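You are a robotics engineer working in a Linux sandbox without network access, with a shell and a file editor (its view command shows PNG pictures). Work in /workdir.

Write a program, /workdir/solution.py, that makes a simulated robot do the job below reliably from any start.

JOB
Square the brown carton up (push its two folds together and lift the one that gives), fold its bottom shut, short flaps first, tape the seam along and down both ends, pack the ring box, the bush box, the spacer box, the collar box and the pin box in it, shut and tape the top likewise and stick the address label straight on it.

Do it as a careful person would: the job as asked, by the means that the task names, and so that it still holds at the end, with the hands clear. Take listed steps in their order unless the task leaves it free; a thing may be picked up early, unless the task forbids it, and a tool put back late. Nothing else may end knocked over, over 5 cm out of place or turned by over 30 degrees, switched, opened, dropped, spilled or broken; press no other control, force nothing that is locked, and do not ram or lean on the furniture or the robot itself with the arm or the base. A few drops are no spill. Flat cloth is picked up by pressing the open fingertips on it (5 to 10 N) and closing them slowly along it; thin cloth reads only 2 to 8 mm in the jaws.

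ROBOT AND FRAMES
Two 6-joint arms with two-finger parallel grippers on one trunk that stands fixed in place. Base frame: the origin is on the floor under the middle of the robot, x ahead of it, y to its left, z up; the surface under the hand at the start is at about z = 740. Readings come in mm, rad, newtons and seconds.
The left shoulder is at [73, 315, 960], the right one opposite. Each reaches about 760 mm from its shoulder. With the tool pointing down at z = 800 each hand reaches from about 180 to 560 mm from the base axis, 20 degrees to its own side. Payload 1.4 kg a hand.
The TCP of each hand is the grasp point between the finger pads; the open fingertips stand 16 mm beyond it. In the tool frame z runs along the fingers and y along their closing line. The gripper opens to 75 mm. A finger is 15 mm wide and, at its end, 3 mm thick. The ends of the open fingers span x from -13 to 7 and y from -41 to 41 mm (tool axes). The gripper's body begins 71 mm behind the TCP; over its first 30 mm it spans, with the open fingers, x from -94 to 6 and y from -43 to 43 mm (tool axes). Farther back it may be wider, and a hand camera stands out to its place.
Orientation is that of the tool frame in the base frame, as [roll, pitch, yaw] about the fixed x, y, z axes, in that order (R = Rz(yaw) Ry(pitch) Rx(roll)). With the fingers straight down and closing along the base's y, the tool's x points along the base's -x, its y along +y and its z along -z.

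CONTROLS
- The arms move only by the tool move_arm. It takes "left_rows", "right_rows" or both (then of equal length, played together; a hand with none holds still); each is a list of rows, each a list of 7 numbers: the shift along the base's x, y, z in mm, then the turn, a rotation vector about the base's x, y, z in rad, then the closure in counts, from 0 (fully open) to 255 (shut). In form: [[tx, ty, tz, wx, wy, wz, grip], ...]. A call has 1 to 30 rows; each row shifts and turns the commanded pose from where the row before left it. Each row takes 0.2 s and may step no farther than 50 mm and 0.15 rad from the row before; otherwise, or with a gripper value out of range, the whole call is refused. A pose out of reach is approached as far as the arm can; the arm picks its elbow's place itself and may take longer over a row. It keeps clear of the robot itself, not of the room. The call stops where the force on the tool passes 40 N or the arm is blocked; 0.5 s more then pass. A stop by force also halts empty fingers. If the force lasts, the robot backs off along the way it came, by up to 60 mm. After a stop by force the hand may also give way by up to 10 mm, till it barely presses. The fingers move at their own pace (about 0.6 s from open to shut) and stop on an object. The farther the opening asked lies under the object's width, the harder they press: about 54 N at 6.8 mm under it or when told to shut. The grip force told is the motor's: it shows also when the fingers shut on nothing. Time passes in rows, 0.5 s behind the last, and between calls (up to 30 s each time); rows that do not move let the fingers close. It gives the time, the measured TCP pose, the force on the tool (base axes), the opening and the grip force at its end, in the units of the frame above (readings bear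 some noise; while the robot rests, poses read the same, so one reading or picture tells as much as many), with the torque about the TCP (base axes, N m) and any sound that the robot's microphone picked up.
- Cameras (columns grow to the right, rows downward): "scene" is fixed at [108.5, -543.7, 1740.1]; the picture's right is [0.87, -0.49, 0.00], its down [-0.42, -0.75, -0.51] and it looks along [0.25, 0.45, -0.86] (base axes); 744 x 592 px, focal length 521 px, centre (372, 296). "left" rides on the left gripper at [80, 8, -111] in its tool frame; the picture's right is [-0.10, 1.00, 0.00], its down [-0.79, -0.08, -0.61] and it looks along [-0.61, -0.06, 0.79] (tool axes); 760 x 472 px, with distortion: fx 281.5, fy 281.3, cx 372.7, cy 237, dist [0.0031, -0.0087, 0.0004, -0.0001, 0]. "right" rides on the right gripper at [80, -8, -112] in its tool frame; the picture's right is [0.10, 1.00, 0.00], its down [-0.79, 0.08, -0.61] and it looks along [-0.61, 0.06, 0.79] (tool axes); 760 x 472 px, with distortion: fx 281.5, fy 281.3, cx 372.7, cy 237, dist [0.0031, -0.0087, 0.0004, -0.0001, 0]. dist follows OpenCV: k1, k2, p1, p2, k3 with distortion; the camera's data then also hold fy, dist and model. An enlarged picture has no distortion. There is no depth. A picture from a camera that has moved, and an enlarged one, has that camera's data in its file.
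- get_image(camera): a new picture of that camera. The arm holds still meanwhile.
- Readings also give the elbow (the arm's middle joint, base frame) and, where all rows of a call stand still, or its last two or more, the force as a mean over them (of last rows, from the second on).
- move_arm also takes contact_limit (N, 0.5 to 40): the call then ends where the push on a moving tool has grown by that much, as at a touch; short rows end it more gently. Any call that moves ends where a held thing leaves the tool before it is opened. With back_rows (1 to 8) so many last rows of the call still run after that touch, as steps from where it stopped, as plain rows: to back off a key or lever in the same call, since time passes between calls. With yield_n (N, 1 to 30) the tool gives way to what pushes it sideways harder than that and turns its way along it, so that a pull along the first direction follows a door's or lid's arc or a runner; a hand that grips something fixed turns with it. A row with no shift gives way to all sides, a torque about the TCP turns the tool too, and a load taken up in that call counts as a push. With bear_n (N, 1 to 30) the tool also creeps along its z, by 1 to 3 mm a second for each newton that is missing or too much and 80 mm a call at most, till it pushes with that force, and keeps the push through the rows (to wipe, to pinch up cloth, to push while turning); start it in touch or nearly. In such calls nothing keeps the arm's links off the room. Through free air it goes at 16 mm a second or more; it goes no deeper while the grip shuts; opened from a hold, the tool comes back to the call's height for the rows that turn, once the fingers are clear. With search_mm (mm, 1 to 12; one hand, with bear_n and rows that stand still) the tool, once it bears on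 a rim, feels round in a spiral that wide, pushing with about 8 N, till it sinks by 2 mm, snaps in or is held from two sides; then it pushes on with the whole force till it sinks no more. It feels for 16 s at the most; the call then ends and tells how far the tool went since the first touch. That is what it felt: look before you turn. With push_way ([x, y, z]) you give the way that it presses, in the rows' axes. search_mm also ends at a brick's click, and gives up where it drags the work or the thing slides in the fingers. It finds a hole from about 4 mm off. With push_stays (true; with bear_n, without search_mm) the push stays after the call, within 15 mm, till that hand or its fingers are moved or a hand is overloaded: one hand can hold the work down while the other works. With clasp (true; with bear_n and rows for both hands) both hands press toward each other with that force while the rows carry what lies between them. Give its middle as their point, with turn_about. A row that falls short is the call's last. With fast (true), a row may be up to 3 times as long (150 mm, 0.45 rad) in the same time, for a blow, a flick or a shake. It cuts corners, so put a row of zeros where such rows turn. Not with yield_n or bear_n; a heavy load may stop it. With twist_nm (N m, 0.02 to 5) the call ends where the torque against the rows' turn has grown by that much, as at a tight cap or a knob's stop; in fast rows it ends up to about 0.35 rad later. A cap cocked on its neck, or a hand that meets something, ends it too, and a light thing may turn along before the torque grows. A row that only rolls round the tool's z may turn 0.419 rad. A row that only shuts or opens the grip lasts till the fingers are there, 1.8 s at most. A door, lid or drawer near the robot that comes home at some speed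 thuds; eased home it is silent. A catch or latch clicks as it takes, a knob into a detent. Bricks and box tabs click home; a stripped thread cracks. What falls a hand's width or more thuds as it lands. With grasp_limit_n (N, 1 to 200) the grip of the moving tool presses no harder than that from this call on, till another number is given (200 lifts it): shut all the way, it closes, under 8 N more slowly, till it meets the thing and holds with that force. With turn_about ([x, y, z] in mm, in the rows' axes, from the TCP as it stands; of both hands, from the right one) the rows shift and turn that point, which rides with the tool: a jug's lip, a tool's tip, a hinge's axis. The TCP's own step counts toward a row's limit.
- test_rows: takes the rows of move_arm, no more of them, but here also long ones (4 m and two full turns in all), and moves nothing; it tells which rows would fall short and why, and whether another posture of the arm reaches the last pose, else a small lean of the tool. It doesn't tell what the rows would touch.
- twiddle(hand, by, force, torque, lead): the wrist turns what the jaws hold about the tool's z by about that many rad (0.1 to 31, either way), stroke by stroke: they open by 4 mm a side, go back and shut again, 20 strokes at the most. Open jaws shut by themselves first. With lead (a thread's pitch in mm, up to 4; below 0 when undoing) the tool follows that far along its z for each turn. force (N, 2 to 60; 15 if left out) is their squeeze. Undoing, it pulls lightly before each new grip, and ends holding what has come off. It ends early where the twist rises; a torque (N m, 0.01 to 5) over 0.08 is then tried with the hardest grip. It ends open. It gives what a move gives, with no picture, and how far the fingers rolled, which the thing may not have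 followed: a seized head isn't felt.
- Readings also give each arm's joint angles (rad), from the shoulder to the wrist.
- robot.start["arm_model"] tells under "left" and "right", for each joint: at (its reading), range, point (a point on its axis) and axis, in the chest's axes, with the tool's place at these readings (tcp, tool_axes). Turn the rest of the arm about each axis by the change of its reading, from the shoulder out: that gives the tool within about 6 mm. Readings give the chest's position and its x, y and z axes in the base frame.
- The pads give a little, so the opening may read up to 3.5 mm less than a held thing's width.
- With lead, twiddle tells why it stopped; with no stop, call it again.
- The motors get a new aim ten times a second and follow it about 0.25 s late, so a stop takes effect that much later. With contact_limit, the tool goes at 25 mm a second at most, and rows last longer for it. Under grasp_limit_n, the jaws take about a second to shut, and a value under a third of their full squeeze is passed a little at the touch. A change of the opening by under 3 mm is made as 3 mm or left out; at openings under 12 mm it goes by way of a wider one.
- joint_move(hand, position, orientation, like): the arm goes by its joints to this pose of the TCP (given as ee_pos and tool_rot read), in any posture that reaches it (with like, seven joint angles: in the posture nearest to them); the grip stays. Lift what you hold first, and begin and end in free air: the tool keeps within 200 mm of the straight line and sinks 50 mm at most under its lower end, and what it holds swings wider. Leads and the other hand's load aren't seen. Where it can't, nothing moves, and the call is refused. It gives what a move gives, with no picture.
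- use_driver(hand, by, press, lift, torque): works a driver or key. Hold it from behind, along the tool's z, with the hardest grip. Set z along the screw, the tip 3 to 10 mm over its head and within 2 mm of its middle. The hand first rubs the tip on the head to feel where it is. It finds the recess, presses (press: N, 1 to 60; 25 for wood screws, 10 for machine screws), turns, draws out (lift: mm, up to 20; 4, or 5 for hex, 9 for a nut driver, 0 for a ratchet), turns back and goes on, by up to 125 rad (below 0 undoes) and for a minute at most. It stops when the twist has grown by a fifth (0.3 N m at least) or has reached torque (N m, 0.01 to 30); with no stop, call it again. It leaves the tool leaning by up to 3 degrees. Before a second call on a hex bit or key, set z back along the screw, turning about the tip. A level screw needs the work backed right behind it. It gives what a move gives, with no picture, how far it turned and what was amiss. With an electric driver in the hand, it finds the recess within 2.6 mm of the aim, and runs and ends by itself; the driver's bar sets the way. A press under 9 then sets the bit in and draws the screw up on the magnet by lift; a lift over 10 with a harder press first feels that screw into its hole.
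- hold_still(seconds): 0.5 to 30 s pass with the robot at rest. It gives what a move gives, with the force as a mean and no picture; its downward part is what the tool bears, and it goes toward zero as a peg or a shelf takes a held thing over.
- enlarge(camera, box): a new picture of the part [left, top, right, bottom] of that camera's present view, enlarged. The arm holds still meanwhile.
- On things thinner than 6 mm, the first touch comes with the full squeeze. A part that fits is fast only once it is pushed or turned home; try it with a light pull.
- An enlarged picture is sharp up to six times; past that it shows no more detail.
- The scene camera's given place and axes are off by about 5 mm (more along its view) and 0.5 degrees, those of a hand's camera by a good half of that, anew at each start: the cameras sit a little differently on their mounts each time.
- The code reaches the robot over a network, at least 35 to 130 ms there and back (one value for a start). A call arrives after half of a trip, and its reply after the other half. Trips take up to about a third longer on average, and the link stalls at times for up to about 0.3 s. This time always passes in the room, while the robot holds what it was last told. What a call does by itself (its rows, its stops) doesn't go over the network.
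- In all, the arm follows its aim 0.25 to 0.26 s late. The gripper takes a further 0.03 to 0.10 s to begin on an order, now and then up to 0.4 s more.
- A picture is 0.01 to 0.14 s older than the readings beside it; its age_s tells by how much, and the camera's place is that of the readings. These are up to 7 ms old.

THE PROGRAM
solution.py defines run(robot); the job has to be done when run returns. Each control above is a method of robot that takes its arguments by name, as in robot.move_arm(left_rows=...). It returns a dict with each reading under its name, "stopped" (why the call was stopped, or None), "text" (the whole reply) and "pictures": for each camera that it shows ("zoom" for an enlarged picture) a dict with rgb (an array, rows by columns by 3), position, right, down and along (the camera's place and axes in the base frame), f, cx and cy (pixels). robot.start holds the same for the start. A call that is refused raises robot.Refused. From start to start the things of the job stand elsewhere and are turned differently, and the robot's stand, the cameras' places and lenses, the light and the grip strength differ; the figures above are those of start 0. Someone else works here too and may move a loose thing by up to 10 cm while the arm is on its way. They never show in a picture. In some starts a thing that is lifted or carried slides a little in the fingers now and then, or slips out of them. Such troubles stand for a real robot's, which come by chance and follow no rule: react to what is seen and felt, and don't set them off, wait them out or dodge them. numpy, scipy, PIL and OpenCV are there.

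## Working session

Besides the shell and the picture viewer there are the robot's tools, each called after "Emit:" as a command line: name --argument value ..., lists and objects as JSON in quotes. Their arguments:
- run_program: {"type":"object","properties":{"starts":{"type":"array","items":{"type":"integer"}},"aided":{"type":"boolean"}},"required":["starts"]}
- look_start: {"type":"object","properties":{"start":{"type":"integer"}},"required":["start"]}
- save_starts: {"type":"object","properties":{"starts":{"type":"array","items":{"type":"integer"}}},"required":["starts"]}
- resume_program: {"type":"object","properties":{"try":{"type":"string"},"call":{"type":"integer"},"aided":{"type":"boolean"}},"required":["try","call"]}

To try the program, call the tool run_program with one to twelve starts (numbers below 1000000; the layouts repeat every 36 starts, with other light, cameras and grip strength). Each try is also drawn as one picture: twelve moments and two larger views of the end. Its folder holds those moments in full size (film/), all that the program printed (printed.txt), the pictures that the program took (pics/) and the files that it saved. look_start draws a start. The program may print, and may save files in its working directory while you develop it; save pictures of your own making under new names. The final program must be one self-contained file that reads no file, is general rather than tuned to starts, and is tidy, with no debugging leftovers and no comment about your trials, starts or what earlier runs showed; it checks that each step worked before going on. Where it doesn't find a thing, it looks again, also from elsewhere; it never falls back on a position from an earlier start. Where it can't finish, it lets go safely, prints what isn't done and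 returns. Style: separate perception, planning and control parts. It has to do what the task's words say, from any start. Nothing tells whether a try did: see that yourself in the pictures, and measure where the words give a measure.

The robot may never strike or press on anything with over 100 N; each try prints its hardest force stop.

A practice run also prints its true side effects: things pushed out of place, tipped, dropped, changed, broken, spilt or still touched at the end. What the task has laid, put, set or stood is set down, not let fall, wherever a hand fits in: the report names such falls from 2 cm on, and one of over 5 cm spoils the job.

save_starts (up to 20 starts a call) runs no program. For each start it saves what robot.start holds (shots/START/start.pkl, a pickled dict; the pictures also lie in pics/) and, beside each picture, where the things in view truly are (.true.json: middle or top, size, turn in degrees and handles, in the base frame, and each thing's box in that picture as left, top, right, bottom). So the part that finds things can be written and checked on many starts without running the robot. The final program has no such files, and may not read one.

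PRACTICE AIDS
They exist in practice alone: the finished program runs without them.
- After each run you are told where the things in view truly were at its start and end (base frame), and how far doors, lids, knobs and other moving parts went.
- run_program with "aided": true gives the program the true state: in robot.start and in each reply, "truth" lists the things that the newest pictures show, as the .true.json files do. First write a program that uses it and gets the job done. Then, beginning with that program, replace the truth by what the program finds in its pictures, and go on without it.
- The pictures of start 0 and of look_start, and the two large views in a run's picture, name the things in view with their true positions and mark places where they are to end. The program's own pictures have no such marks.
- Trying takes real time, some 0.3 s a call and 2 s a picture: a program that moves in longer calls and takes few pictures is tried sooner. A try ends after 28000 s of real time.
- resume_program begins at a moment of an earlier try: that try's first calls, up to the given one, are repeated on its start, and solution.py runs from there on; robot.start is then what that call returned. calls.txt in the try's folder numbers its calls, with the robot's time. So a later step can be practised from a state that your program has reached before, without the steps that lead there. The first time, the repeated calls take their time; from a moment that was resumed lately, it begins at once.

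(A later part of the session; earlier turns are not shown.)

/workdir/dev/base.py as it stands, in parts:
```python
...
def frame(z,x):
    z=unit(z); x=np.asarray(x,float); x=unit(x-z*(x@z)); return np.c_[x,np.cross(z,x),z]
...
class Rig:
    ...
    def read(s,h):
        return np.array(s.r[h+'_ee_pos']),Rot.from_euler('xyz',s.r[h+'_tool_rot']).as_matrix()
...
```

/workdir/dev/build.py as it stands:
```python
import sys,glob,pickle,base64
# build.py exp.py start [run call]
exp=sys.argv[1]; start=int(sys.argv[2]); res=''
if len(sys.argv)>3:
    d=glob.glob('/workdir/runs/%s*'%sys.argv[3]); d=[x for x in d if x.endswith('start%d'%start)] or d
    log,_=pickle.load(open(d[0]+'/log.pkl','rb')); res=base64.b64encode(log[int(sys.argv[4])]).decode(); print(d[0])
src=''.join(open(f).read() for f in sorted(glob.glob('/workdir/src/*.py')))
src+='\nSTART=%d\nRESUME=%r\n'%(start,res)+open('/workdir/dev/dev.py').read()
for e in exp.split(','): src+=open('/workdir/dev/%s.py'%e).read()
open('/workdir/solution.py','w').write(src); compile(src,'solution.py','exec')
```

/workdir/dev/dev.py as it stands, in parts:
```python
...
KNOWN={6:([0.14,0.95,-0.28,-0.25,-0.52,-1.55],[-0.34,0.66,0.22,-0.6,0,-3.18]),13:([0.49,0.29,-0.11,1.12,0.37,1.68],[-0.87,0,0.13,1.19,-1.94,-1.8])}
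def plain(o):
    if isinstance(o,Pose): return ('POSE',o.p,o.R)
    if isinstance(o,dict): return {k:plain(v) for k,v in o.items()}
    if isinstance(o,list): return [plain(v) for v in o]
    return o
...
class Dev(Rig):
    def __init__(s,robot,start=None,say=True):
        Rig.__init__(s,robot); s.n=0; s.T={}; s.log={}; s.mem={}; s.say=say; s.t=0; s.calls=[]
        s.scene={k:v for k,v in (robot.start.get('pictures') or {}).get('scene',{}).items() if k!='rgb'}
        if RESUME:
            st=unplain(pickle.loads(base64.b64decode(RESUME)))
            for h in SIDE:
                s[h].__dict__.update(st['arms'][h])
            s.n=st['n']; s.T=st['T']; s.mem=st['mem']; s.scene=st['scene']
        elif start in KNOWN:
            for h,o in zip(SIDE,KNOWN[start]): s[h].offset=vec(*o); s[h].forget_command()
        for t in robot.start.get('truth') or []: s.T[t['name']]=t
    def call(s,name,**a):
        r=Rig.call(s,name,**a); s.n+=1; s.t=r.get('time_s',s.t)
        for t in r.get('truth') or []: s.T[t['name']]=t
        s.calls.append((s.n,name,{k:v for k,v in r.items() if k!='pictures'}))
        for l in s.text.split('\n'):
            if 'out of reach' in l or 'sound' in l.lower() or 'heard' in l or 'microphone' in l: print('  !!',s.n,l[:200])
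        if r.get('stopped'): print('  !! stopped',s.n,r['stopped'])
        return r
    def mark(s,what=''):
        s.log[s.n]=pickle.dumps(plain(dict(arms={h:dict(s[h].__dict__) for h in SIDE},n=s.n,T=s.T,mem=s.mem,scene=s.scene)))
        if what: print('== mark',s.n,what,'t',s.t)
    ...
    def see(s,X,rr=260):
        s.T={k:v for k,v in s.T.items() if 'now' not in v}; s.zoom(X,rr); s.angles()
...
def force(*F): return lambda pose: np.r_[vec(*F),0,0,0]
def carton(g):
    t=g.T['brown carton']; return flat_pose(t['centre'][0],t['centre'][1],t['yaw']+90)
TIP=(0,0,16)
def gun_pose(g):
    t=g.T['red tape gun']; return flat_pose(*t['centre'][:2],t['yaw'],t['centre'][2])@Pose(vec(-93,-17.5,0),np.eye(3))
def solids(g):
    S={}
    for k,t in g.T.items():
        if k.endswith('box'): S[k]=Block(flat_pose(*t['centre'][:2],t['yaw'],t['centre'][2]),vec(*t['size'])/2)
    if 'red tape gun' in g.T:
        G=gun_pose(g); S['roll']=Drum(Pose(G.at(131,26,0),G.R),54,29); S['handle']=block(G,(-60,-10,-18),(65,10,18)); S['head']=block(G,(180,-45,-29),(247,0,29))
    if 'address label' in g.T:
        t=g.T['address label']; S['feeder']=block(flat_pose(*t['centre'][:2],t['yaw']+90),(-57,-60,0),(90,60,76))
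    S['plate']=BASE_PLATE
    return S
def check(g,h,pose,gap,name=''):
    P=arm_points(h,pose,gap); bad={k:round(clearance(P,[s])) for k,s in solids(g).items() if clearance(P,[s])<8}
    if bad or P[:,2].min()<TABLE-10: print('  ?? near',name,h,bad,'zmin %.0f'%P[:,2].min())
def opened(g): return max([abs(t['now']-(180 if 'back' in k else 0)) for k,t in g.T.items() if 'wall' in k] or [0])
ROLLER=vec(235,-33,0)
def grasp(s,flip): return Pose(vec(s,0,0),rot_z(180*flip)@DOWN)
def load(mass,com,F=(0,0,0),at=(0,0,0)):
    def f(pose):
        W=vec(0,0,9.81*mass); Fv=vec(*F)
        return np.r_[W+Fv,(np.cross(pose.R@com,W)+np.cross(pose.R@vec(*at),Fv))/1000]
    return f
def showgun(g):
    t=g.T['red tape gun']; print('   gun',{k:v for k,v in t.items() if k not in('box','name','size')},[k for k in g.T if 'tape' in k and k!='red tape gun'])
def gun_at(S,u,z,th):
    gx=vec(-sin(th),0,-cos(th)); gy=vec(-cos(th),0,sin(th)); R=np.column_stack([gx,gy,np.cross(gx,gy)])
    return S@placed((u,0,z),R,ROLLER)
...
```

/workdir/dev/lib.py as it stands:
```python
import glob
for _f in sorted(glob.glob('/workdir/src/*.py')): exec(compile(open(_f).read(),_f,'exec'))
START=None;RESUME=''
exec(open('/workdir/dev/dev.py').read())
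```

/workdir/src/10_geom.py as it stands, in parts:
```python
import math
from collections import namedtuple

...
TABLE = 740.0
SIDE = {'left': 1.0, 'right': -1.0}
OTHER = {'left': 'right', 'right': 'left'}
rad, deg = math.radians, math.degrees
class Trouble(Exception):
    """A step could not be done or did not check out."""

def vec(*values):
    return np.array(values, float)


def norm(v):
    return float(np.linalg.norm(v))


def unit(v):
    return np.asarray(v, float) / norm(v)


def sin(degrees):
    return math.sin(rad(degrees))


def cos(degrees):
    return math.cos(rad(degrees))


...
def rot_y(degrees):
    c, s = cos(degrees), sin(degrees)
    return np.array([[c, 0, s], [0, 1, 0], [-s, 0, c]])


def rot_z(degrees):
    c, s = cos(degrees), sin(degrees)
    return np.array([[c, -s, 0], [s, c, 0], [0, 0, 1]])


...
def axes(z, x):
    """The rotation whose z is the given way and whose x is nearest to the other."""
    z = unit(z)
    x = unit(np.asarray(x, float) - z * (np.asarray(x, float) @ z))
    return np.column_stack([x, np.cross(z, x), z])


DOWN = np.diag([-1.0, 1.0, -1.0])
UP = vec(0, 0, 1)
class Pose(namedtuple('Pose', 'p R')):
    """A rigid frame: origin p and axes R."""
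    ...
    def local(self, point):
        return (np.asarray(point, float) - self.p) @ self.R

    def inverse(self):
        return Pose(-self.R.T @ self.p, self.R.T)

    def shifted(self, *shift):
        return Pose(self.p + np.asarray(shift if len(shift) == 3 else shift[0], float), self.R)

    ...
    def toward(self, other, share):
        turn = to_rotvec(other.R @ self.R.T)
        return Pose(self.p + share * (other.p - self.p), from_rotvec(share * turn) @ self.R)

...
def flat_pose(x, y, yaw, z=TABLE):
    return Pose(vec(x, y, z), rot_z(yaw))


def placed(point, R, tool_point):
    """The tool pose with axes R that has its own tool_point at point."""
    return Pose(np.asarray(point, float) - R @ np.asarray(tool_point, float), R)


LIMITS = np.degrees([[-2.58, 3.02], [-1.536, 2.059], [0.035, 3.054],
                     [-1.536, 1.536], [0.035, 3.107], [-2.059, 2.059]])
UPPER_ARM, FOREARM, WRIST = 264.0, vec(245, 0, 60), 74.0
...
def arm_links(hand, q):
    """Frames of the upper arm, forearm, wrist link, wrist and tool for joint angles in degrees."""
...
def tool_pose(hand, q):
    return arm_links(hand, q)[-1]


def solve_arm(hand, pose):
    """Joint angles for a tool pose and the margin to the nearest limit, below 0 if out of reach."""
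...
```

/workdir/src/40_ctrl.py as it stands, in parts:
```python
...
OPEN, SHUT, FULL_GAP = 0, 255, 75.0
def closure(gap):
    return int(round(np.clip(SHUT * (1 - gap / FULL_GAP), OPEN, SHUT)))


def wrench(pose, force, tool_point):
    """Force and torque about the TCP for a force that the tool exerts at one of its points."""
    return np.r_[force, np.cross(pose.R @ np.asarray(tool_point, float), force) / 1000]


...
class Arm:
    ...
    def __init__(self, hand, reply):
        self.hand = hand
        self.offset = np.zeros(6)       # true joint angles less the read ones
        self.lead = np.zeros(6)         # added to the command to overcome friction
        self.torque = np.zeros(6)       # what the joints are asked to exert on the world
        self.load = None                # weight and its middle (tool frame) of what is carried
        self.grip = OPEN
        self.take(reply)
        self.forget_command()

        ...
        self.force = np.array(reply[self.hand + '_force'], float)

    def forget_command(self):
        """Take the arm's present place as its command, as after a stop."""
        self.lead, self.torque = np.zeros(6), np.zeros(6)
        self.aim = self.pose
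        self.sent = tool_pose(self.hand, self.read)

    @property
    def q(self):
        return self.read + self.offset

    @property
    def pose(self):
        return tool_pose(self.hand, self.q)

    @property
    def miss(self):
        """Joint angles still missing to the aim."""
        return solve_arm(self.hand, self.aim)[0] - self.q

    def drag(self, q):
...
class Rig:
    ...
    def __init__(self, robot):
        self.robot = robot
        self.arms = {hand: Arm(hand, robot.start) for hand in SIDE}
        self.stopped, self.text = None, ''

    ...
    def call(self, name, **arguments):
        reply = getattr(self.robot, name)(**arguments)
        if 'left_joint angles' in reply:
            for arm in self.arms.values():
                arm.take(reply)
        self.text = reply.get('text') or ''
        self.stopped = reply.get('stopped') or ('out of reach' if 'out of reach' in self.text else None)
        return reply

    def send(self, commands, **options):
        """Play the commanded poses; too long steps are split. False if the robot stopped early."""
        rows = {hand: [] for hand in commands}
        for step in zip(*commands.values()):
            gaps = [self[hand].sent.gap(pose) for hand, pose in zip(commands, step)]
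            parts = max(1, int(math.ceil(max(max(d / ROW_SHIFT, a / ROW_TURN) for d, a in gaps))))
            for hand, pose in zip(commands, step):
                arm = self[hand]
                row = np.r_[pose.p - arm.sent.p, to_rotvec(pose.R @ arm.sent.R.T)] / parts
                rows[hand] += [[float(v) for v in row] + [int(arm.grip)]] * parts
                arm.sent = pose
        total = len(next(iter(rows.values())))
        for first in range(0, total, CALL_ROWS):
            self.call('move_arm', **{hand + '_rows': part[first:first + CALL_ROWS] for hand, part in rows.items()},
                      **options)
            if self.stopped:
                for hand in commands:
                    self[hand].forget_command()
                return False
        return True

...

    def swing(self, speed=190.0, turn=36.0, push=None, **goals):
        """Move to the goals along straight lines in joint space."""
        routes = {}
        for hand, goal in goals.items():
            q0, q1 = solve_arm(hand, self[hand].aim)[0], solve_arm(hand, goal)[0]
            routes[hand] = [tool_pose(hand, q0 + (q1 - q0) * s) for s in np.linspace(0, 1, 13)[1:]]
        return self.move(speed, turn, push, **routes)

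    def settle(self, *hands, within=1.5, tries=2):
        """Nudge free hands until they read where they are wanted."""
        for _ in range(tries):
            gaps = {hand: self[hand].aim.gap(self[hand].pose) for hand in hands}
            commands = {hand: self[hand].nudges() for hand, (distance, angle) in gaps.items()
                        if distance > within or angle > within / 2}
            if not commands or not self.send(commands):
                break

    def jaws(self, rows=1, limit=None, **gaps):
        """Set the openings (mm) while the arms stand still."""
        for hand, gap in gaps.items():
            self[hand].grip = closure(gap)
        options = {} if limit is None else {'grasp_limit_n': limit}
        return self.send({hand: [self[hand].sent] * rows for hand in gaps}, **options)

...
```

View /workdir/view/m.png

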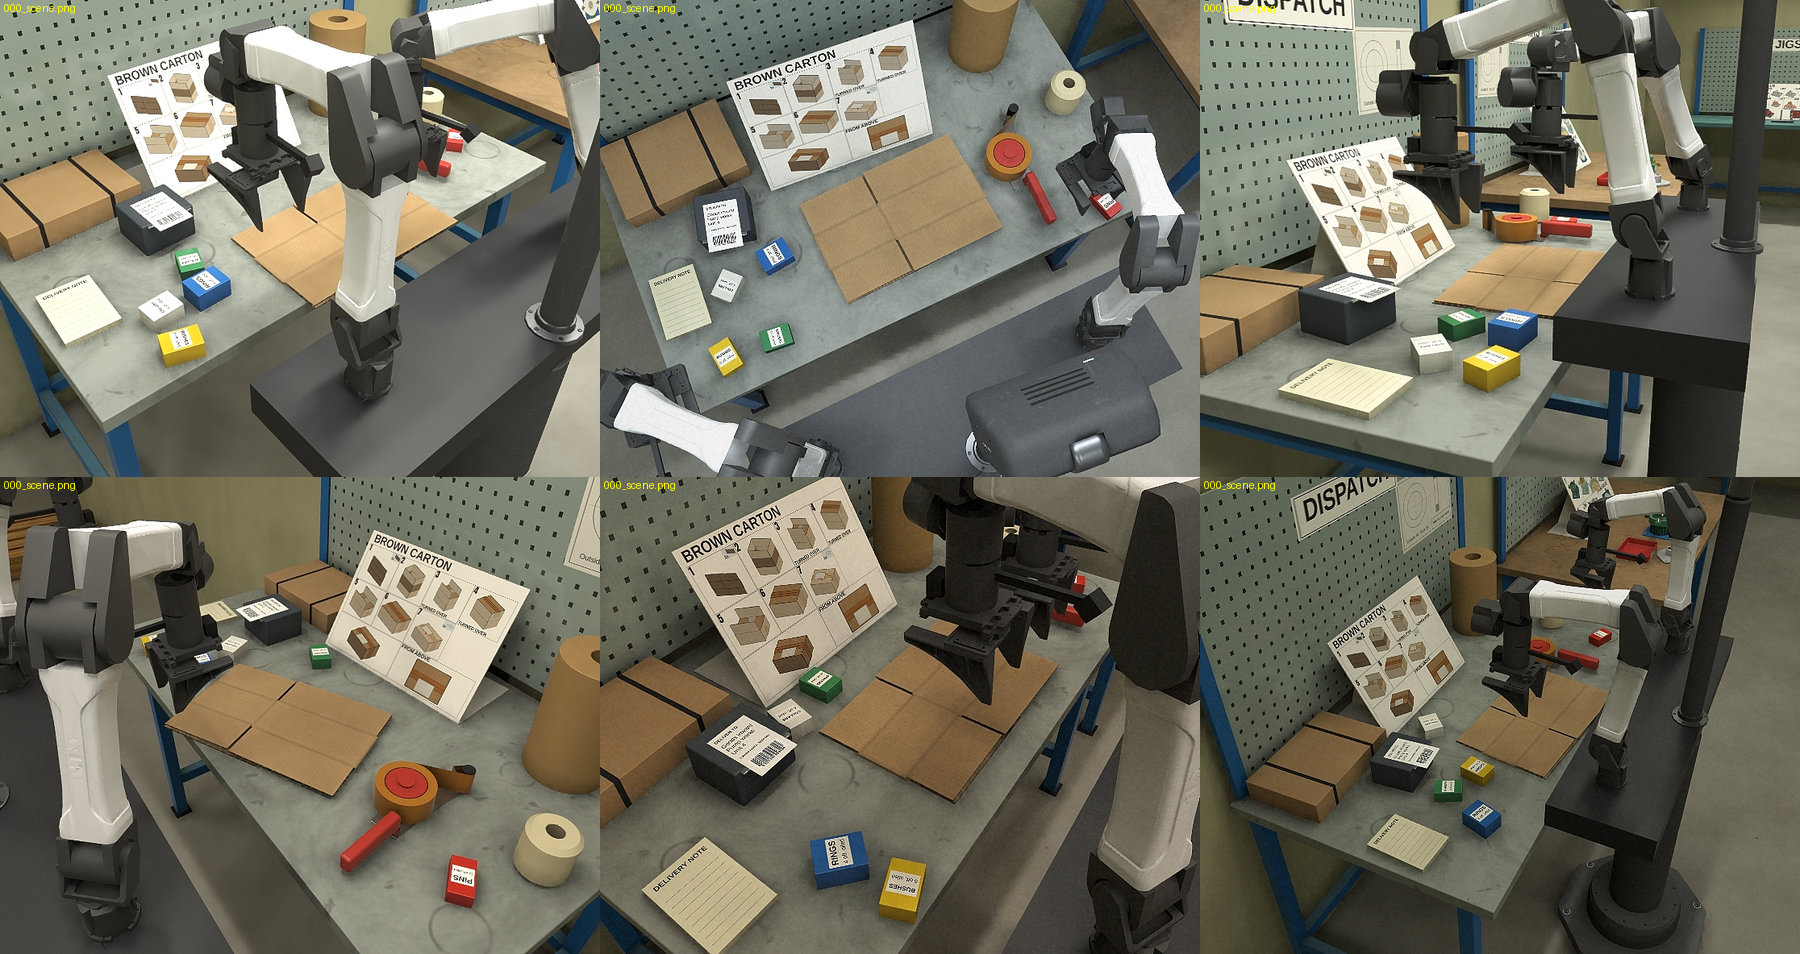

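```bash
cd /workdir && cat > src/15_shapes.py <<'E'


# =============================================================================
# Shapes: the arms as points, things as blocks and drums
# =============================================================================

class Block(namedtuple('Block', 'pose half')):
    def distance(self, points):
        d = np.abs(self.pose.local(points)) - self.half
        return np.linalg.norm(np.maximum(d, 0), axis=-1) + np.minimum(d.max(axis=-1), 0)

    @property
    def reach(self):
        return norm(self.half)

    def points(self, step=16.0):
        return self.pose.at(shell(-self.half, self.half, step))


class Drum(namedtuple('Drum', 'pose radius half')):
    def distance(self, points):
        p = self.pose.local(points)
        d = np.stack([np.hypot(p[..., 0], p[..., 1]) - self.radius, np.abs(p[..., 2]) - self.half], axis=-1)
        return np.linalg.norm(np.maximum(d, 0), axis=-1) + np.minimum(d.max(axis=-1), 0)

    @property
    def reach(self):
        return math.hypot(self.radius, self.half)

    def points(self, step=16.0):
        count = max(6, int(2 * math.pi * self.radius / step))
        return self.pose.at(np.vstack([ring((0, 0, z), self.radius, count)
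                                       for z in np.linspace(-self.half, self.half, int(2 * self.half / step) + 2)]))


def block(pose, low, high):
    low, high = vec(*low), vec(*high)
    return Block(Pose(pose.at((low + high) / 2), pose.R), np.abs(high - low) / 2)


def drum(pose, centre, radius, half):
    return Drum(Pose(pose.at(centre), pose.R), radius, half)


def shell(low, high, step=16.0):
    """Points on the faces of a box."""
    ticks = [np.linspace(a, b, int(math.ceil(abs(b - a) / step)) + 1) for a, b in zip(low, high)]
    grid = np.stack(np.meshgrid(*ticks, indexing='ij'), axis=-1).reshape(-1, 3)
    return grid[(np.isclose(grid, low) | np.isclose(grid, high)).any(axis=1)]


def ring(centre, radius, count=12):
    a = np.linspace(0, 2 * math.pi, count, endpoint=False)
    return np.asarray(centre, float) + radius * np.column_stack([np.cos(a), np.sin(a), 0 * a])


def points_of(solids, step=16.0):
    return np.vstack([solid.points(step) for solid in solids])


def clearance(points, solids, far=80.0):
    """Least distance of the points from the solids; no more than far."""
    low, high = points.min(axis=0), points.max(axis=0)
    for solid in solids:
        if norm(solid.pose.p - np.clip(solid.pose.p, low, high)) - solid.reach < far:
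            far = min(far, float(solid.distance(points).min()))
    return far


ORIGIN = Pose(np.zeros(3), np.eye(3))
STAND = [block(ORIGIN, (-70, -430, 792), (170, 430, 852)), drum(ORIGIN, (-20, 0, 1200), 45, 400)]
TIP = vec(0, 0, 16)
FINGER_SECTIONS = ((16, -9, 3), (8, -17, 5.5), (0, -25, 8), (-10, -35, 11), (-20, -45, 15),
                   (-30, -57, 19), (-40, -75, 23), (-52, -97, 23))        # z, least x, thickness
FINGER = np.vstack([shell((x, 0, z), (6, t, z), 14.0) for z, x, t in FINGER_SECTIONS])


def palm_solids(tool):
    return [block(tool, (-97, -43, -82), (5, 43, -55)), block(tool, (0, -8, -126), (66, 8, -112)),
            block(tool, (66, -20, -132), (98, 20, -102)), drum(tool, (-44, 0, -140), 32, 58)]


def link_solids(links):
    upper, fore, link = links[:3]
    return [block(link, (WRIST - 36, -30, 25), (WRIST + 36, 30, 95)), block(fore, (0, -32, 25), (275, 32, 95)),
            block(upper, (-32, -36, -30), (32, 36, 295))]


PALM = points_of(palm_solids(ORIGIN), 20.0)
LINK_POINTS = [solid.points(34.0) for solid in link_solids([ORIGIN] * 3)]


def hand_points(gap):
    """The gripper and its camera in the tool frame."""
    finger = FINGER + (0, gap / 2, 0)
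    return np.vstack([finger, finger * (1, -1, 1), PALM])


def arm_points(hand, q, on_tool):
    """The whole arm in the base frame, with on_tool as the points that ride on the tool."""
    upper, fore, link, _, tool = arm_links(hand, q)
    return np.vstack([tool.at(on_tool)] + [frame.at(points) for frame, points in zip((link, fore, upper), LINK_POINTS)])


def arm_solids(hand, q, gap):
    links = arm_links(hand, q)
    fingers = [block(links[-1], (x, side * gap / 2, top), (6, side * (gap / 2 + thick), end))
               for top, end, x, thick in ((-5, 16, -24, 8), (-30, -5, -52, 17), (-55, -30, -92, 23))
               for side in (1, -1)]
    return link_solids(links) + palm_solids(links[-1]) + fingers


# ----------------------------------------------------------------------------- the things of the job

LENGTH, WIDTH, DEPTH, FLAP, CARD = 240.0, 170.0, 101.0, 86.0, 3.7
ENDS, SIDES = ('left', 'right'), ('near', 'far')
FLAP_TURN = {'far': 0, 'left': 90, 'near': 180, 'right': 270}
SHUT_FLAPS = dict.fromkeys(FLAP_TURN, 90.0)
STRAIGHT_FLAPS = dict.fromkeys(FLAP_TURN, 0.0)


class Carton(namedtuple('Carton', 'pose upper lower')):
    """The squared carton. Its frame lies amid the walls: x across, y along, z toward the upper flaps.

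    A flap's angle is 0 in line with its wall and 90 when shut."""

    def panels(self):
        """Walls and flaps by name."""
        out = {}
        for name, turn in FLAP_TURN.items():
            away, half = (LENGTH / 2, WIDTH / 2) if name in ENDS else (WIDTH / 2, LENGTH / 2)
            wall = self.pose @ Pose(rot_z(turn) @ vec(away + 0.8, 0, 0), rot_z(turn))
            out[name] = block(wall, (-CARD / 2, -half - 1, -DEPTH / 2), (CARD / 2, half + 1, DEPTH / 2))
            hinge = DEPTH / 2 - (CARD if name in ENDS else 0)
            for end, way, angles in (('upper', 1, self.upper), ('lower', -1, self.lower)):
                flap = wall @ Pose(vec(0, 0, way * hinge), rot_y(-way * angles[name]))
                out[end + ' ' + name] = block(flap, (-CARD / 2, 2 - half, 0), (CARD / 2, half - 2, way * FLAP))
        return out

    def solids(self):
        return list(self.panels().values())

    def at(self, pose):
        return self._replace(pose=pose)

    def bent(self, **angles):
        return self._replace(upper={**self.upper, **angles})

    def rested(self):
        """The same carton with its lowest point on the table."""
        low = min(panel.points(1e3)[:, 2].min() for panel in self.solids())
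        return self.at(self.pose.shifted(0, 0, TABLE - low))

    @property
    def rim(self):
        """The frame at the hinges of the upper short flaps."""
        return Pose(self.pose.at(0, 0, DEPTH / 2 - CARD), self.pose.R)

    @property
    def seam(self):
        """The frame on the shut upper flaps, x along the seam toward the left."""
        return Pose(self.pose.at(0, 0, DEPTH / 2 + CARD / 2), self.pose.R @ rot_z(90))


ROLLER, ROLLER_RADIUS = vec(235, -33, 0), 12.0
GUN_HEIGHT, GUN_WEIGHT, GUN_MIDDLE = 29.0, 4.0, vec(100, 15, 0)


def gun_solids(gun):
    """The tape gun; its frame lies amid the handle, x toward the head, y toward the roll."""
    return [block(gun, (-60, -10, -18), (65, 10, 18)), drum(gun, (131, 26, 0), 54, 27),
            drum(gun, ROLLER, ROLLER_RADIUS, 28), block(gun, (65, -32, -29), (230, 0, -25)),
            block(gun, (180, -30, -25), (226, -5, 25))]
E
cat > src/30_plan.py <<'E'


# =============================================================================
# Planning: free space and ways through it
# =============================================================================

Body = namedtuple('Body', 'hand q gap carried')        # carried: solids in the tool frame


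def body_points(body):
    return np.vstack([hand_points(body.gap)] + [solid.points(20.0) for solid in body.carried])


def body_solids(body):
    tool = tool_pose(body.hand, body.q)
    return arm_solids(body.hand, body.q, body.gap) + [solid._replace(pose=tool @ solid.pose) for solid in body.carried]


def room_at(hand, q, on_tool, solids):
    """How far the arm is from the solids and the table."""
    points = arm_points(hand, q, on_tool)
    return min(clearance(points, solids), points[:, 2].min() - TABLE)


def margin(hand, poses):
    return min(solve_arm(hand, pose)[1] for pose in poses)


def joint_span(q0, q1):
    """Roughly how far any part of the arm moves between two postures (mm)."""
    return float(np.abs(q1 - q0) @ vec(8, 7, 6, 4, 3.5, 2.5))


def joint_line(q0, q1, step=30.0):
    count = int(joint_span(q0, q1) / step) + 1
    return [q0 + (q1 - q0) * (i + 1) / count for i in range(count)]


def plan_way(body, goal, solids, wanted=28.0):
    """Postures from the body's to the goal posture that keep clear of the solids, or None."""
    hand, start, on_tool = body.hand, body.q, body_points(body)
    ends = [(q, room_at(hand, q, on_tool, solids) - 2) for q in (start, goal)]

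    def free(q):
        needed = min([wanted] + [room + 0.08 * joint_span(q, end) for end, room in ends])
        return room_at(hand, q, on_tool, solids) >= needed

    def passable(q0, q1):
        line = joint_line(q0, q1)
        return all(free(q) for q in line[2::5] + [q for i, q in enumerate(line) if i % 5 != 2])

    if passable(start, goal):
        return [goal]
    dice = np.random.default_rng(0)
    trees = [[(start, [start])], [(goal, [goal])]]
    for attempt in range(900):
        grown, other = trees[attempt % 2], trees[1 - attempt % 2]
        spread = 0.4 + attempt / 150
        q = start + (goal - start) * dice.uniform(-0.1, 1.1) if attempt % 4 < 2 else grown[dice.integers(len(grown))][0]
        q = q + spread * (dice.normal(size=6) * vec(12, 14, 16, 18, 10, 10) - vec(0, 10, 0, 0, 0, 0))
        q = np.clip(q, np.maximum(LIMITS[:, 0] + 8, vec(-80, -25, 35, -90, 0, -120)), LIMITS[:, 1] - 8)
        near, trail = min(grown, key=lambda node: joint_span(node[0], q))
        if not free(q) or not passable(near, q):
            continue
        grown.append((q, trail + [q]))
        for end, rest in sorted(other, key=lambda node: joint_span(node[0], q))[:2]:
            if passable(q, end):
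                way = trail + [q] + rest[::-1]
                return shortened(way[::-1] if attempt % 2 else way, passable)[1:]
    return None


def shortened(way, passable):
    """The way with its corners cut wherever that is passable."""
    for _ in range(2):
        way = [q for a, b in zip(way, way[1:]) for q in (a, (a + b) / 2)] + way[-1:]
        out, i = way[:1], 0
        while i < len(way) - 1:
            i = next(j for j in range(len(way) - 1, i, -1) if j == i + 1 or passable(way[i], way[j]))
            out.append(way[i])
        way = out[::-1]
    return way
E
cat > src/32_carton_plan.py <<'E'


# =============================================================================
# Planning: how the hands work the carton
# =============================================================================

CLASP_GAP, CLASP_POINT = 64.0, vec(5, 0, 16)


def clasp_pose(hand, spot, pitch, slant):
    """Both fingertips on an end wall at spot (x, z), in the carton's frame."""
    side = SIDE[hand]
    along = vec(cos(pitch), 0, -sin(pitch))
    fingers = cos(slant) * vec(0, -side, 0) + sin(slant) * along
    return placed((spot[0], side * (LENGTH / 2 + 3), spot[1]), axes(fingers, -along), CLASP_POINT)


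def off_wall(hand, clasp, distance):
    return clasp.shifted(0, SIDE[hand] * distance, 0)


def best_clasp(hand, carton, path, spot, solids):
    """The clasp that has most room all along the carton's path, and that room."""
    own, on_tool = carton.at(ORIGIN).solids(), hand_points(CLASP_GAP)
    options = []
    for pitch, slant in product(range(-180, 180, 10), (20, 30, 40, 48)):
        clasp = clasp_pose(hand, spot, pitch, slant)
        away = off_wall(hand, clasp, 28)
        poses = [path[0] @ away, path[-1] @ away] + [frame @ clasp for frame in path]
        if margin(hand, poses[:2]) > 0:
            options.append((min(margin(hand, poses), 25 - slant / 10), clasp, poses))
    best = (-1e3, None)
    for score, clasp, poses in sorted(options, key=lambda option: -option[0]):
        if score > best[0]:
            score = min([score, clearance(clasp.at(PALM), own)]
                        + [room_at(hand, solve_arm(hand, pose)[0], on_tool, solids) for pose in poses])
            best = max(best, (score, clasp), key=lambda option: option[0])
    return best[1], best[0]


def slide_path(carton, goal):
    return [carton.pose.toward(goal, share) for share in np.linspace(0, 1, 5)]


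def tumble_path(carton, goal):
    """A quarter turn forward about the carton's length, just clear of the table, that ends at goal (x, y, yaw)."""
    start = flat_pose(carton.pose.p[0], carton.pose.p[1], heading(carton.pose))
    tilt = start.R.T @ carton.pose.R
    path = []
    for angle in np.linspace(0, 90, 10):
        level = start.toward(flat_pose(*goal), angle / 90)
        path.append(carton.at(Pose(level.p, level.R @ rot_y(angle) @ tilt)).rested().pose.shifted(0, 0, 13))
    return [carton.pose] + path + [path[-1].shifted(0, 0, -13)]


def heading(pose):
    """The yaw of a carton whose y is level."""
    return deg(math.atan2(-pose.R[0, 1], pose.R[1, 1]))


def gun_over(seam, u, z, lean):
    """The gun with its roller at (u, z) in the seam's frame and its handle leaning toward +u."""
    x, y = vec(-sin(lean), 0, -cos(lean)), vec(-cos(lean), 0, sin(lean))
    return seam @ placed((u, 0, z), np.column_stack([x, y, np.cross(x, y)]), ROLLER)


def roof_pose(seam, u, z):
    """The open left hand astride the seam."""
    return seam @ placed((u, 0, z), axes((-sin(48), 0, -cos(48)), (1, 0, 0)), (3, 0, 16))


def best_prop(seam, solids):
    """Where the left fingertips can press on the carton with most room from the solids."""
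    on_tool, best = hand_points(10), (-1e3, None)
    for u, w, yaw, lean, roll in product((-30, 0, 30), (-30, 0, 30), (-45, -30, -15), (28, 36, 44), (-80, -50, 0)):
        pose = placed(seam.at(u, w, 0), rot_z(yaw) @ rot_y(-lean) @ DOWN @ rot_z(roll), TIP)
        q, spare = solve_arm('left', pose)
        if 2 * spare > best[0]:
            room = min(2 * spare, clearance(arm_points('left', q, on_tool), solids), 50) - lean / 4 - abs(w) / 10
            best = max(best, (room, pose), key=lambda option: option[0])
    return best[1]
E
sed -i 's/^from collections import namedtuple/from collections import namedtuple\nfrom itertools import product/' src/10_geom.py
python3 - <<'E'
s=open('/workdir/src/40_ctrl.py').read()
s=s.replace("""        self.grip = OPEN
        self.take""","""        self.carried = []               # its shape (tool frame)
        self.grip = OPEN
        self.take""")
s=s.replace("""    @property
    def miss(self):""","""    @property
    def body(self):
        return Body(self.hand, solve_arm(self.hand, self.aim)[0], self.opening, self.carried)

    @property
    def miss(self):""")
a=s.index("    def swing("); b=s.index("    def settle(")
s=s[:a]+'''    def swing(self, speed=210.0, turn=42.0, **ways):
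        """Move through the given postures along straight lines in joint space."""
        routes = {}
        for hand, way in ways.items():
            way = np.array([self[hand].body.q] + list(way))
            marks = np.cumsum([0] + [joint_span(a, b) + 1e-6 for a, b in zip(way, way[1:])])
            places = np.linspace(0, marks[-1], 41)[1:]
            postures = np.column_stack([np.interp(places, marks, angles) for angles in way.T])
            routes[hand] = [tool_pose(hand, q) for q in postures]
        return self.move(speed, turn, **routes)

'''+s[b:]
open('/workdir/src/40_ctrl.py','w').write(s)
E
cat > src/50_moves.py <<'E'


# =============================================================================
# Control: moves that know the room
# =============================================================================

def pressing(force, tool_point=TIP):
    return lambda pose: wrench(pose, force, tool_point)


class Mover:
    """Moves the arms among the things on the table."""

    def __init__(self, rig, world):
        self.rig, self.world = rig, world

    def around(self, hand, *left_out):
        """What a hand has to keep clear of."""
        return self.world.solids(*left_out) + body_solids(self.rig[OTHER[hand]].body)

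    def travel(self, **goals):
        """Take free hands to their goals by ways that touch nothing."""
        rig = self.rig
        postures = {hand: solve_arm(hand, goal)[0] for hand, goal in goals.items()}
        ways = {hand: plan_way(rig[hand].body, q, self.around(hand)) for hand, q in postures.items()}
        if len(ways) == 2 and all(ways.values()) and self.keep_apart(ways):
            return self.check(rig.swing(**ways))
        for count, hand in enumerate(sorted(ways, key=lambda hand: ways[hand] is None)):
            way = plan_way(rig[hand].body, postures[hand], self.around(hand)) if count else ways[hand]
            way = way or plan_way(rig[hand].body, postures[hand], self.around(hand), 10.0)
            if not way:
                raise Trouble('no free way for the %s hand' % hand)
            self.check(rig.swing(**{hand: way}))

    def keep_apart(self, ways):
        """Whether the arms stay apart if they go their ways at once."""
        lines = {}
        for hand, way in ways.items():
            body = self.rig[hand].body
            lines[hand] = [body._replace(q=q) for a, b in zip([body.q] + way, way) for q in joint_line(a, b)]
        on_tool = body_points(lines['left'][0])
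        for share in np.linspace(0, 0.999, 14):
            left, right = (lines[hand][int(share * len(lines[hand]))] for hand in SIDE)
            if clearance(arm_points('left', left.q, on_tool), body_solids(right)) < 35:
                return False
        return True

    def move(self, *arguments, **routes):
        self.check(self.rig.move(*arguments, **routes))

    def check(self, went_through):
        if not went_through:
            raise Stopped(self.rig.stopped)
E
python3 - <<'E'
s=open('/workdir/src/10_geom.py').read()
s=s.replace('''def vec(*values)''','''class Stopped(Trouble):
    """The robot ended a move early."""


def vec(*values)''')
open('/workdir/src/10_geom.py','w').write(s)
s=open('/workdir/dev/dev.py').read()
a=s.index('def carton(g)')
s=s[:a]+'''
def gun_pose(g):
    t=g.T['red tape gun']; return flat_pose(*t['centre'][:2],t['yaw'],t['centre'][2])@Pose(vec(-93,-17.5,0),np.eye(3))
def look_pose(at,frm,h='left',roll=0):
    d=unit(vec(*at)-vec(*frm)); R=axes(d,-UP if abs(d[2])<0.95 else vec(-1,0,0))@rot_z(roll)@rot_y(17)
    return placed(frm,R,(80,0,-111))
def flat_frame(g):
    t=g.T['brown carton']; return flat_pose(t['centre'][0],t['centre'][1],t['yaw']+90)
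def opened(g): return max([abs(t['now']-(180 if 'back' in k else 0)) for k,t in g.T.items() if 'wall' in k] or [0])
class TW:
    """world from truth"""
    def __init__(s,g,carton=None): s.g=g; s.carton=carton; s.held=set()
    def things(s):
        g=s.g; S={}
        for k,t in g.T.items():
            if k.endswith('box'): S[k]=[Block(flat_pose(*t['centre'][:2],t['yaw'],t['centre'][2]),vec(*t['size'])/2)]
        if 'red tape gun' in g.T: S['gun']=gun_solids(gun_pose(g))
        if 'address label' in g.T and 'feeder' not in g.mem:
            t=g.T['address label']; g.mem['feeder']=flat_pose(*t['centre'][:2],t['yaw']+90)
        if 'feeder' in g.mem: S['feeder']=[block(g.mem['feeder'],(-57,-60,0),(90,60,76))]
        if s.carton: S['carton']=s.carton.solids()
        return S
    def solids(s,*out): return STAND+[x for k,v in s.things().items() if k not in out and k not in s.held for x in v]
def true_carton(g,upper,lower,sgn):
    t=g.T['brown carton']; Y=flat_pose(*t['centre'][:2],t['yaw']+90)
    return Carton(Y@Pose(vec(87*sgn,0,0),np.eye(3)),upper,lower).rested()
'''
s=s.replace("""        elif start in KNOWN""","""            for h in SIDE: s[h].carried=[(Block if len(c)==2 else Drum)(*c) for c in s[h].carried]
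        elif start in KNOWN""")
s=s.replace("""    if isinstance(o,dict): return {k:plain""","""    if isinstance(o,(Block,Drum)): return [plain(v) for v in o]
    if isinstance(o,dict): return {k:plain""")
s=s.replace("def __init__(s,robot,start=None,say=True)","def __init__(s,robot,start=None,say=False)")
open('/workdir/dev/dev.py','w').write(s)
E
mkdir -p dev/old; mv dev/e[0-9]*.py dev/t[0-9]*.py dev/p1.py dev/p2.py dev/old/
cat > dev/t1.py <<'E'
exec(open('/workdir/dev/lib.py').read())
import time
for lower in (SHUT_FLAPS,STRAIGHT_FLAPS):
    c=Carton(flat_pose(400,20,0),{**SHUT_FLAPS,'near':45,'far':45},lower).rested(); print(c.pose.p,c.rim.p,c.seam.p)
    for goal in ((465,-60,35),(450,-60,30)):
        path=slide_path(c,flat_pose(*goal,c.pose.p[2])); t=time.time()
        print(goal,[round(best_clasp(h,c,path,(0,10),STAND)[1]) for h in SIDE],time.time()-t)
        S=c.at(path[-1]).seam; Gp=Pose(vec(45,0,0),rot_z(180)@DOWN)
        car=gun_solids(Gp.inverse())
        R=Body('right',solve_arm('right',gun_over(S,132,-54,62)@Gp)[0],20,car); t=time.time()
        P=best_prop(S,body_solids(R)); q=solve_arm('left',P)[0]; print('  prop',S.local(P.at(TIP)),q,clearance(arm_points('left',q,hand_points(10)),body_solids(R)),clearance(arm_points('right',R.q,body_points(R)),STAND),time.time()-t)
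        t=time.time(); print(plan_way(Body('left',vec(-40,15,80,50,90,0),10,[]),solve_arm('left',P.shifted(0,0,25))[0],STAND+body_solids(R)+c.at(path[-1]).bent(near=90,far=90).solids()),time.time()-t)
c=Carton(flat_pose(465,-60,35),SHUT_FLAPS,STRAIGHT_FLAPS).rested(); path=tumble_path(c,(420,0,0)); print([round(best_clasp(h,c,path,(-35,0),STAND)[1]) for h in SIDE])
E
python3 dev/t1.py
```

```text
[400.   20.  792.4] [400.   20.  839.1] [400.   20.  844.7]
(465, -60, 35) [-1000, 8] 0.04379749298095703
  prop [0. 0. 0.] [35.8 41.6 81.2 29.5 85.7 71.8] 48.96416806579996 38.2220163702799 0.34042882919311523
[array([35.8, 39.9, 78.2, 34.2, 85.7, 71.8])] 0.05774259567260742
(450, -60, 30) [-1000, 15] 0.05334901809692383
  prop [30.  0.  0.] [36.9 35.9 88.6 27.7 86.2 42.8] 30.702810034559416 36.44439524271695 0.37169981002807617
[array([26.6, 26.3, 82.9, 34.7, 81.9, 37.6]), array([36.9, 34.1, 85.5, 32.6, 86.2, 42.8])] 0.20742249488830566
[400.   20.  876.5] [400.   20.  923.3] [400.   20.  928.9]
(465, -60, 35) [-2, 17] 0.05051589012145996
  prop [0. 0. 0.] [35.3 30.8 83.4 30.2 84.3 72.1] 41.54369730432402 61.344667201398025 0.3537774085998535
[array([25.1, 22.7, 77. , 37.3, 80.2, 63.6]), array([35.3, 30. , 78.9, 35.5, 84.3, 72.1])] 0.22168850898742676
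(450, -60, 30) [0, 20] 0.050199031829833984
  prop [0. 0. 0.] [36.  23.5 99.6 13.3 83.8 73.5] 26.288095335143808 58.79427731387561 0.3710975646972656
[array([15.5,  9.1, 88.3, 25.9, 75.7, 56.1]), array([36. , 21.9, 95.9, 18.6, 83.8, 73.5])] 0.3060009479522705
[-1000, 13]
```

```bash
cd /workdir && python3 - <<'E'
s=open('/workdir/src/32_carton_plan.py').read()
s=s.replace('''    return placed((spot[0], side * (LENGTH / 2 + 3), spot[1]), axes(fingers, -along), CLASP_POINT)''','''    return placed((spot[0], side * (LENGTH / 2 + 3), spot[1]), axes(fingers, -along), (5 if slant > 0 else -8, 0, 16))''')
s=s.replace("CLASP_GAP, CLASP_POINT = 64.0, vec(5, 0, 16)","CLASP_GAP = 64.0")
s=s.replace("(20, 30, 40, 48))","(-25, -15, 20, 30, 40, 48))").replace("25 - slant / 10","25 - abs(slant - 25) / 10")
s=s.replace('''    """Both fingertips on an end wall at spot (x, z), in the carton's frame."""''','''    """Both fingertips on an end wall at spot (x, z), in the carton's frame.

    The fingers slant toward the way that pitch names; with a slant above 0 their flat side faces the wall."""''')
open('/workdir/src/32_carton_plan.py','w').write(s)
E
python3 dev/t1.py | grep -v "array\|prop"
```

```text
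[400.   20.  792.4] [400.   20.  839.1] [400.   20.  844.7]
(465, -60, 35) [16, 8] 0.06934523582458496
(450, -60, 30) [16, 15] 0.07478690147399902
[400.   20.  876.5] [400.   20.  923.3] [400.   20.  928.9]
(465, -60, 35) [20, 17] 0.06461358070373535
(450, -60, 30) [20, 21] 0.06814098358154297
[3, 13]
```

```bash
cd /workdir && cat > src/60_job.py <<'E'


# =============================================================================
# The job, step by step
# =============================================================================

TAPE_GRASP = Pose(vec(45, 0, 0), rot_z(180) @ DOWN)       # the right hand in the gun's frame
TAB, WALL = 54.0, LENGTH / 2 + 2.7 + ROLLER_RADIUS        # the roller's way down an end wall, and its u there
START_LEAN, END_LEAN = -15.0, 62.0


class Taper:
    """Runs the tape gun over the carton: up the right end, along the seam and down the left end."""

    def __init__(self, mover, grasp):
        self.mover, self.rig, self.grasp = mover, mover.rig, grasp
        self.seam = mover.world.carton.seam
        self.prop, self.weight = None, 0.0      # the left hand's pose on the carton and its push

    @property
    def roller(self):
        return self.seam.local((self.rig['right'].pose @ self.grasp.inverse()).at(ROLLER))

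    def hand(self, u, z, lean):
        return gun_over(self.seam, u, z, lean) @ self.grasp

    def roll(self, *places, push=(0, 0), speed=35, rest=0):
        """Move the roller through places (u, z, lean), pushing along u and z. Gives what was heard."""
        routes = {'right': [self.hand(*place) for place in places]}
        pushes = {'right': pressing(self.seam.R @ vec(push[0], 0, push[1]), self.grasp.inverse().at(ROLLER))}
        if self.prop:
            routes['left'] = self.prop
            pushes['left'] = pressing(self.seam.R @ vec(-0.4 * push[0], 0, -self.weight))
        self.mover.move(speed, push=pushes, rest=rest, **routes)
        return self.rig.heard

    def anchor(self, axis, expected):
        """Shift the seam's frame to where the roller feels the carton."""
        self.seam = self.seam.shifted(self.seam.R[:, axis] * (self.roller[axis] - expected))
E
python3 - <<'E'
s=open('/workdir/src/40_ctrl.py').read()
s=s.replace("self.stopped, self.text = None, ''","self.stopped, self.heard = None, ''")
s=s.replace("""        self.text = reply.get('text') or ''
        self.stopped = reply.get('stopped') or ('out of reach' if 'out of reach' in self.text else None)""","""        text = reply.get('text') or ''
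        self.heard += ''.join(line for line in text.split('\\n') if line.startswith('heard'))
        self.stopped = reply.get('stopped') or ('out of reach' if 'out of reach' in text else None)""")
s=s.replace("""        rows = {hand: [] for hand in commands}
""","""        rows, self.heard = {hand: [] for hand in commands}, ''
""")
open('/workdir/src/40_ctrl.py','w').write(s)
s=open('/workdir/dev/dev.py').read()
s=s.replace("for l in s.text.split","for l in (r.get('text') or '').split")
open('/workdir/dev/dev.py','w').write(s)
s=open('/workdir/src/50_moves.py').read()
s+='''
    def carry(self, path, spot, squeeze=9.0):
        """Clasp the carton's end walls between the hands and take it along the path."""
        rig, carton = self.rig, self.world.carton
        clasps = {}
        for hand in SIDE:
            clasps[hand], room = best_clasp(hand, carton, path, spot, self.world.solids('carton'))
            if room < -3:
                raise Trouble('the %s hand cannot clasp the carton' % hand)

        def both(*frames, off=0.0):
            return {hand: [frame @ off_wall(hand, clasp, off) for frame in frames] for hand, clasp in clasps.items()}

        def squeezing(hand):
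            inward = clasps[hand].R.T @ vec(0, -SIDE[hand] * squeeze, 0)
            return lambda pose: wrench(pose, pose.R @ inward + 0.6 * UP, TIP)

        push = {hand: squeezing(hand) for hand in SIDE}
        rig.jaws(left=CLASP_GAP, right=CLASP_GAP)
        self.travel(**{hand: poses[0] for hand, poses in both(path[0], off=28).items()})
        self.move(60, **both(path[0], off=7))
        rig.settle(*SIDE)
        self.move(30, push=push, rest=2, **both(path[0]))
        self.move(85, 25, push=push, **both(*path[1:-1]))
        self.move(35, 20, push=push, **both(path[-1]))
        self.world.carton = carton.at(path[-1])
        self.move(30, rest=1, **both(path[-1], off=3))
        self.move(80, **both(path[-1], off=28))
'''
open('/workdir/src/50_moves.py','w').write(s)
E
cat > dev/e1.py <<'E'
@guarded
def run(g):
    U={**SHUT_FLAPS,'near':45,'far':45}
    W=TW(g,true_carton(g,U,SHUT_FLAPS,-1)); M=Mover(g,W); print(W.carton.pose.p)
    M.carry(slide_path(W.carton,flat_pose(465,-55,32,W.carton.pose.p[2])),(0,15),11); g.mark('shifted')
    g.see(vec(400,-200,780),330); W.carton=true_carton(g,U,SHUT_FLAPS,-1); print(W.carton.pose.p,W.carton.pose.yaw)
    G=gun_pose(g); P=G@TAPE_GRASP; g.jaws(right=50); M.travel(right=P.shifted(0,0,60)); M.move(70,right=P); g.settle('right'); g.jaws(3,right=0)
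    W.held.add('gun'); a=g['right']; a.load=(GUN_WEIGHT,TAPE_GRASP.inverse().at(GUN_MIDDLE)); a.carried=gun_solids(TAPE_GRASP.inverse())
    M.move(80,right=P.shifted(0,0,70)); T=Taper(M,TAPE_GRASP); g.jaws(left=72)
    M.travel(right=T.hand(-215,-20,-20),left=roof_pose(T.seam,10,95)); M.move(80,left=roof_pose(T.seam,0,68)); g.settle(*SIDE); g.see(T.seam.p,200); g.mark('over')
    for z,f,gap in ((27,5,72),(6,9,60),(1,11,36)):
        g['left'].grip=closure(gap); M.move(50,push={'left':pressing(-f*UP)},rest=1,left=roof_pose(T.seam,0,z))
    T.prop,T.weight=g['left'].aim,11; g.see(T.seam.p,200); g.mark('held')
    T.roll((-160,-TAB,-15),speed=70); g.settle('right'); g.mark('ready')
    for F in (2,3,4,5,6,7):
        heard=T.roll((-WALL,-TAB,-15),push=(F,0),rest=1); print(F,T.roller,heard); T.anchor(0,-WALL)
        if heard: break
    g.mark('stuck')
    T.roll((-WALL,-10,-15),push=(F+.5,0)); print(T.roller); T.anchor(0,-WALL); g.see(T.seam.at(-60,0,0),170)
    T.roll((-WALL-3,-8,-15),(-WALL,18,-15),(-98,20,-15),speed=50); print(T.roller)
    for F in (2,3,4,5,6):
        heard=T.roll((-100,12,-12),push=(0,-F),rest=1); print(F,T.roller,heard)
        if heard: break
    T.roll((-50,12,-10),push=(.5,-F-.5)); print(T.roller); g.see(T.seam.at(-60,0,0),170); g.mem['seam']=T.seam; g.mark('run')
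E
python3 dev/build.py e1 6 048 415
```

```text
/workdir/runs/048_start6
```

Emit:
resume_program --try "048_start6" --call 415 --aided true

```text
start 6: the program ran to its end; ended at 731 s after 45 calls; force stops 0; side effects: order carton back top is still touched; order gun is still touched; picture: runs/051_start6/film.png
truly, at the start (base frame, mm): brown carton middle [502.0, 14.0, 742.0], turned -88.0 degrees; ring box middle [533.0, 234.0, 760.0], turned -174.0 degrees; brown carton inside top [457.0, 13.0, 828.0], turned -88.0 degrees; bush box middle [364.0, 417.0, 757.0], turned -82.0 degrees; spacer box middle [357.0, 302.0, 755.0], turned 174.0 degrees; collar box middle [513.0, 358.0, 756.0], turned 44.0 degrees; pin box middle [321.0, -524.0, 754.0], turned 103.0 degrees; address label middle [632.0, 310.0, 815.0], turned -103.0 degrees; red tape gun middle [484.0, -373.0, 769.0], turned -3.0 degrees; brown carton right bottom flap middle [417.0, -193.0, 745.0], turned to -0.0 degrees (shut 90.0, open 0.0); brown carton back bottom flap middle [412.0, -158.0, 752.0], turned to 0.0 degrees (shut 90.0, open 0.0); delivery note pad middle [530.0, 470.0, 746.0], turned -93.0 degrees; twine spool middle [610.0, -570.0, 785.0], turned -90.0 degrees; brown carton back wall middle [506.0, -156.0, 752.0], turned to 178.0 degrees (shut 90.0, open 0.0); brown carton right top flap middle [597.0, -188.0, 745.0], turned to -0.0 degrees (shut 90.0, open 0.0)
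truly, at the end (base frame, mm): brown carton middle [532.0, -16.0, 792.0], turned -61.0 degrees; ring box middle [492.0, 241.0, 760.0], turned -175.0 degrees; pin box middle [473.0, -52.0, 793.0], turned -152.0 degrees; address label middle [632.0, 310.0, 815.0], turned -103.0 degrees; brown carton front top flap middle [494.0, -37.0, 843.0], turned to 90.3 degrees (shut 90.0, open 0.0); brown carton back top flap middle [419.0, -82.0, 843.0], turned to 90.3 degrees (shut 90.0, open 0.0); brown carton left top flap middle [420.0, 10.0, 839.0], turned to 90.0 degrees (shut 90.0, open 0.0); red tape gun middle [520.0, -168.0, 989.0], turned 123.0 degrees; brown carton right top flap middle [493.0, -129.0, 837.0], turned to 92.8 degrees (shut 90.0, open 0.0); brown carton back wall middle [381.0, -103.0, 792.0], turned to 91.4 degrees (shut 90.0, open 0.0); brown carton left wall middle [398.0, 48.0, 792.0], turned to 88.6 degrees (shut 90.0, open 0.0); brown carton right wall middle [515.0, -166.0, 792.0], turned to 88.6 degrees (shut 90.0, open 0.0); leaflet middle [776.0, -34.0, 873.0], turned -94.0 degrees; label feeder middle [657.0, 305.0, 777.0], turned -103.0 degrees
truly, parts that move: brown carton right bottom flap turns from 90 (shut) to 0 (open) degrees: -0 at the start, -0 to 89.7 on the way, 89.7 at the end; brown carton back bottom flap turns from 90 (shut) to 0 (open) degrees: 0 at the start, 0 to 0 on the way, 0 at the end; brown carton back wall turns from 90 (shut) to 0 (open) degrees: 178 at the start, 91.4 to 178 on the way, 91.4 at the end; brown carton right top flap turns from 90 (shut) to 0 (open) degrees: -0 at the start, -0 to 92.8 on the way, 92.8 at the end; brown carton left top flap turns from 90 (shut) to 0 (open) degrees: 88.2 at the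 start, 88.2 to 90 on the way, 90 at the end; brown carton front top flap turns from 90 (shut) to 0 (open) degrees: 45.3 at the start, 45 to 90.3 on the way, 90.3 at the end; brown carton back top flap turns from 90 (shut) to 0 (open) degrees: 44.2 at the start, 44.2 to 90.3 on the way, 90.3 at the end; brown carton left wall turns from 90 (shut) to 0 (open) degrees: 88.6 at the start, 88.6 to 88.6 on the way, 88.6 at the end
[399.1  25.  792.4]
== mark 425 shifted t 676.8
   #426 fb=90 lb=90 rb=90 bt=44 ft=45 lt=88 rt=93 bw=91 lw=89 rw=89 [532.0, -16.0, 792.0] [240.0, 101.0, 4.0] -61.0 90
[455.9 -58.2 792.4] 29.000000000000004
  !! reach right [ 345.5 -371.5  829. ] [  -6.4   10.6  129.7   39.7   90.  -117.4] 0.5
  !! reach right [ 345.5 -371.5  769. ] [  -6.4   20.9  134.3   24.8   90.  -117.4] 0.5
  !! reach right [ 345.5 -371.5  839. ] [  -6.4    9.2  128.6   42.2   90.  -117.4] 0.5
   #439 fb=90 lb=90 rb=90 bt=44 ft=45 lt=88 rt=93 bw=91 lw=89 rw=89 [532.0, -16.0, 792.0] [240.0, 101.0, 4.0] -61.0 90
== mark 439 over t 703.0
   #443 fb=90 lb=90 rb=90 bt=90 ft=89 lt=90 rt=93 bw=91 lw=89 rw=89 [532.0, -16.0, 792.0] [240.0, 101.0, 4.0] -61.0 90
== mark 443 held t 707.8
== mark 446 ready t 712.5
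2 [-140.1   -1.6  -48.8] 
3 [-134.6    1.9  -52. ] 
4 [-133.8    3.2  -52.1] 
  !! 450 heard: rip
5 [-133.8    2.9  -52.1] heard: rip
== mark 450 stuck t 717.7
  !! 451 heard: rip
[-134.     4.7  -12.8]
   #452 fb=90 lb=90 rb=90 bt=90 ft=89 lt=90 rt=93 bw=91 lw=89 rw=89 [532.0, -16.0, 792.0] [240.0, 101.0, 4.0] -61.0 90
[-100.9   -0.8   23.7]
2 [-104.7    2.2   10.9] 
3 [-103.8    2.5   10.1] 
4 [-103.8    2.9    9.6] 
5 [-103.6    3.3    9.3] 
  !! 458 heard: rip
6 [-104.     3.5    8.3] heard: rip
  !! 459 heard: rip, rip
[-58.8   2.6   8.3]
   #460 fb=90 lb=90 rb=90 bt=90 ft=90 lt=90 rt=93 bw=91 lw=89 rw=89 [532.0, -16.0, 792.0] [240.0, 101.0, 4.0] -61.0 90
== mark 460 run t 730.7
```

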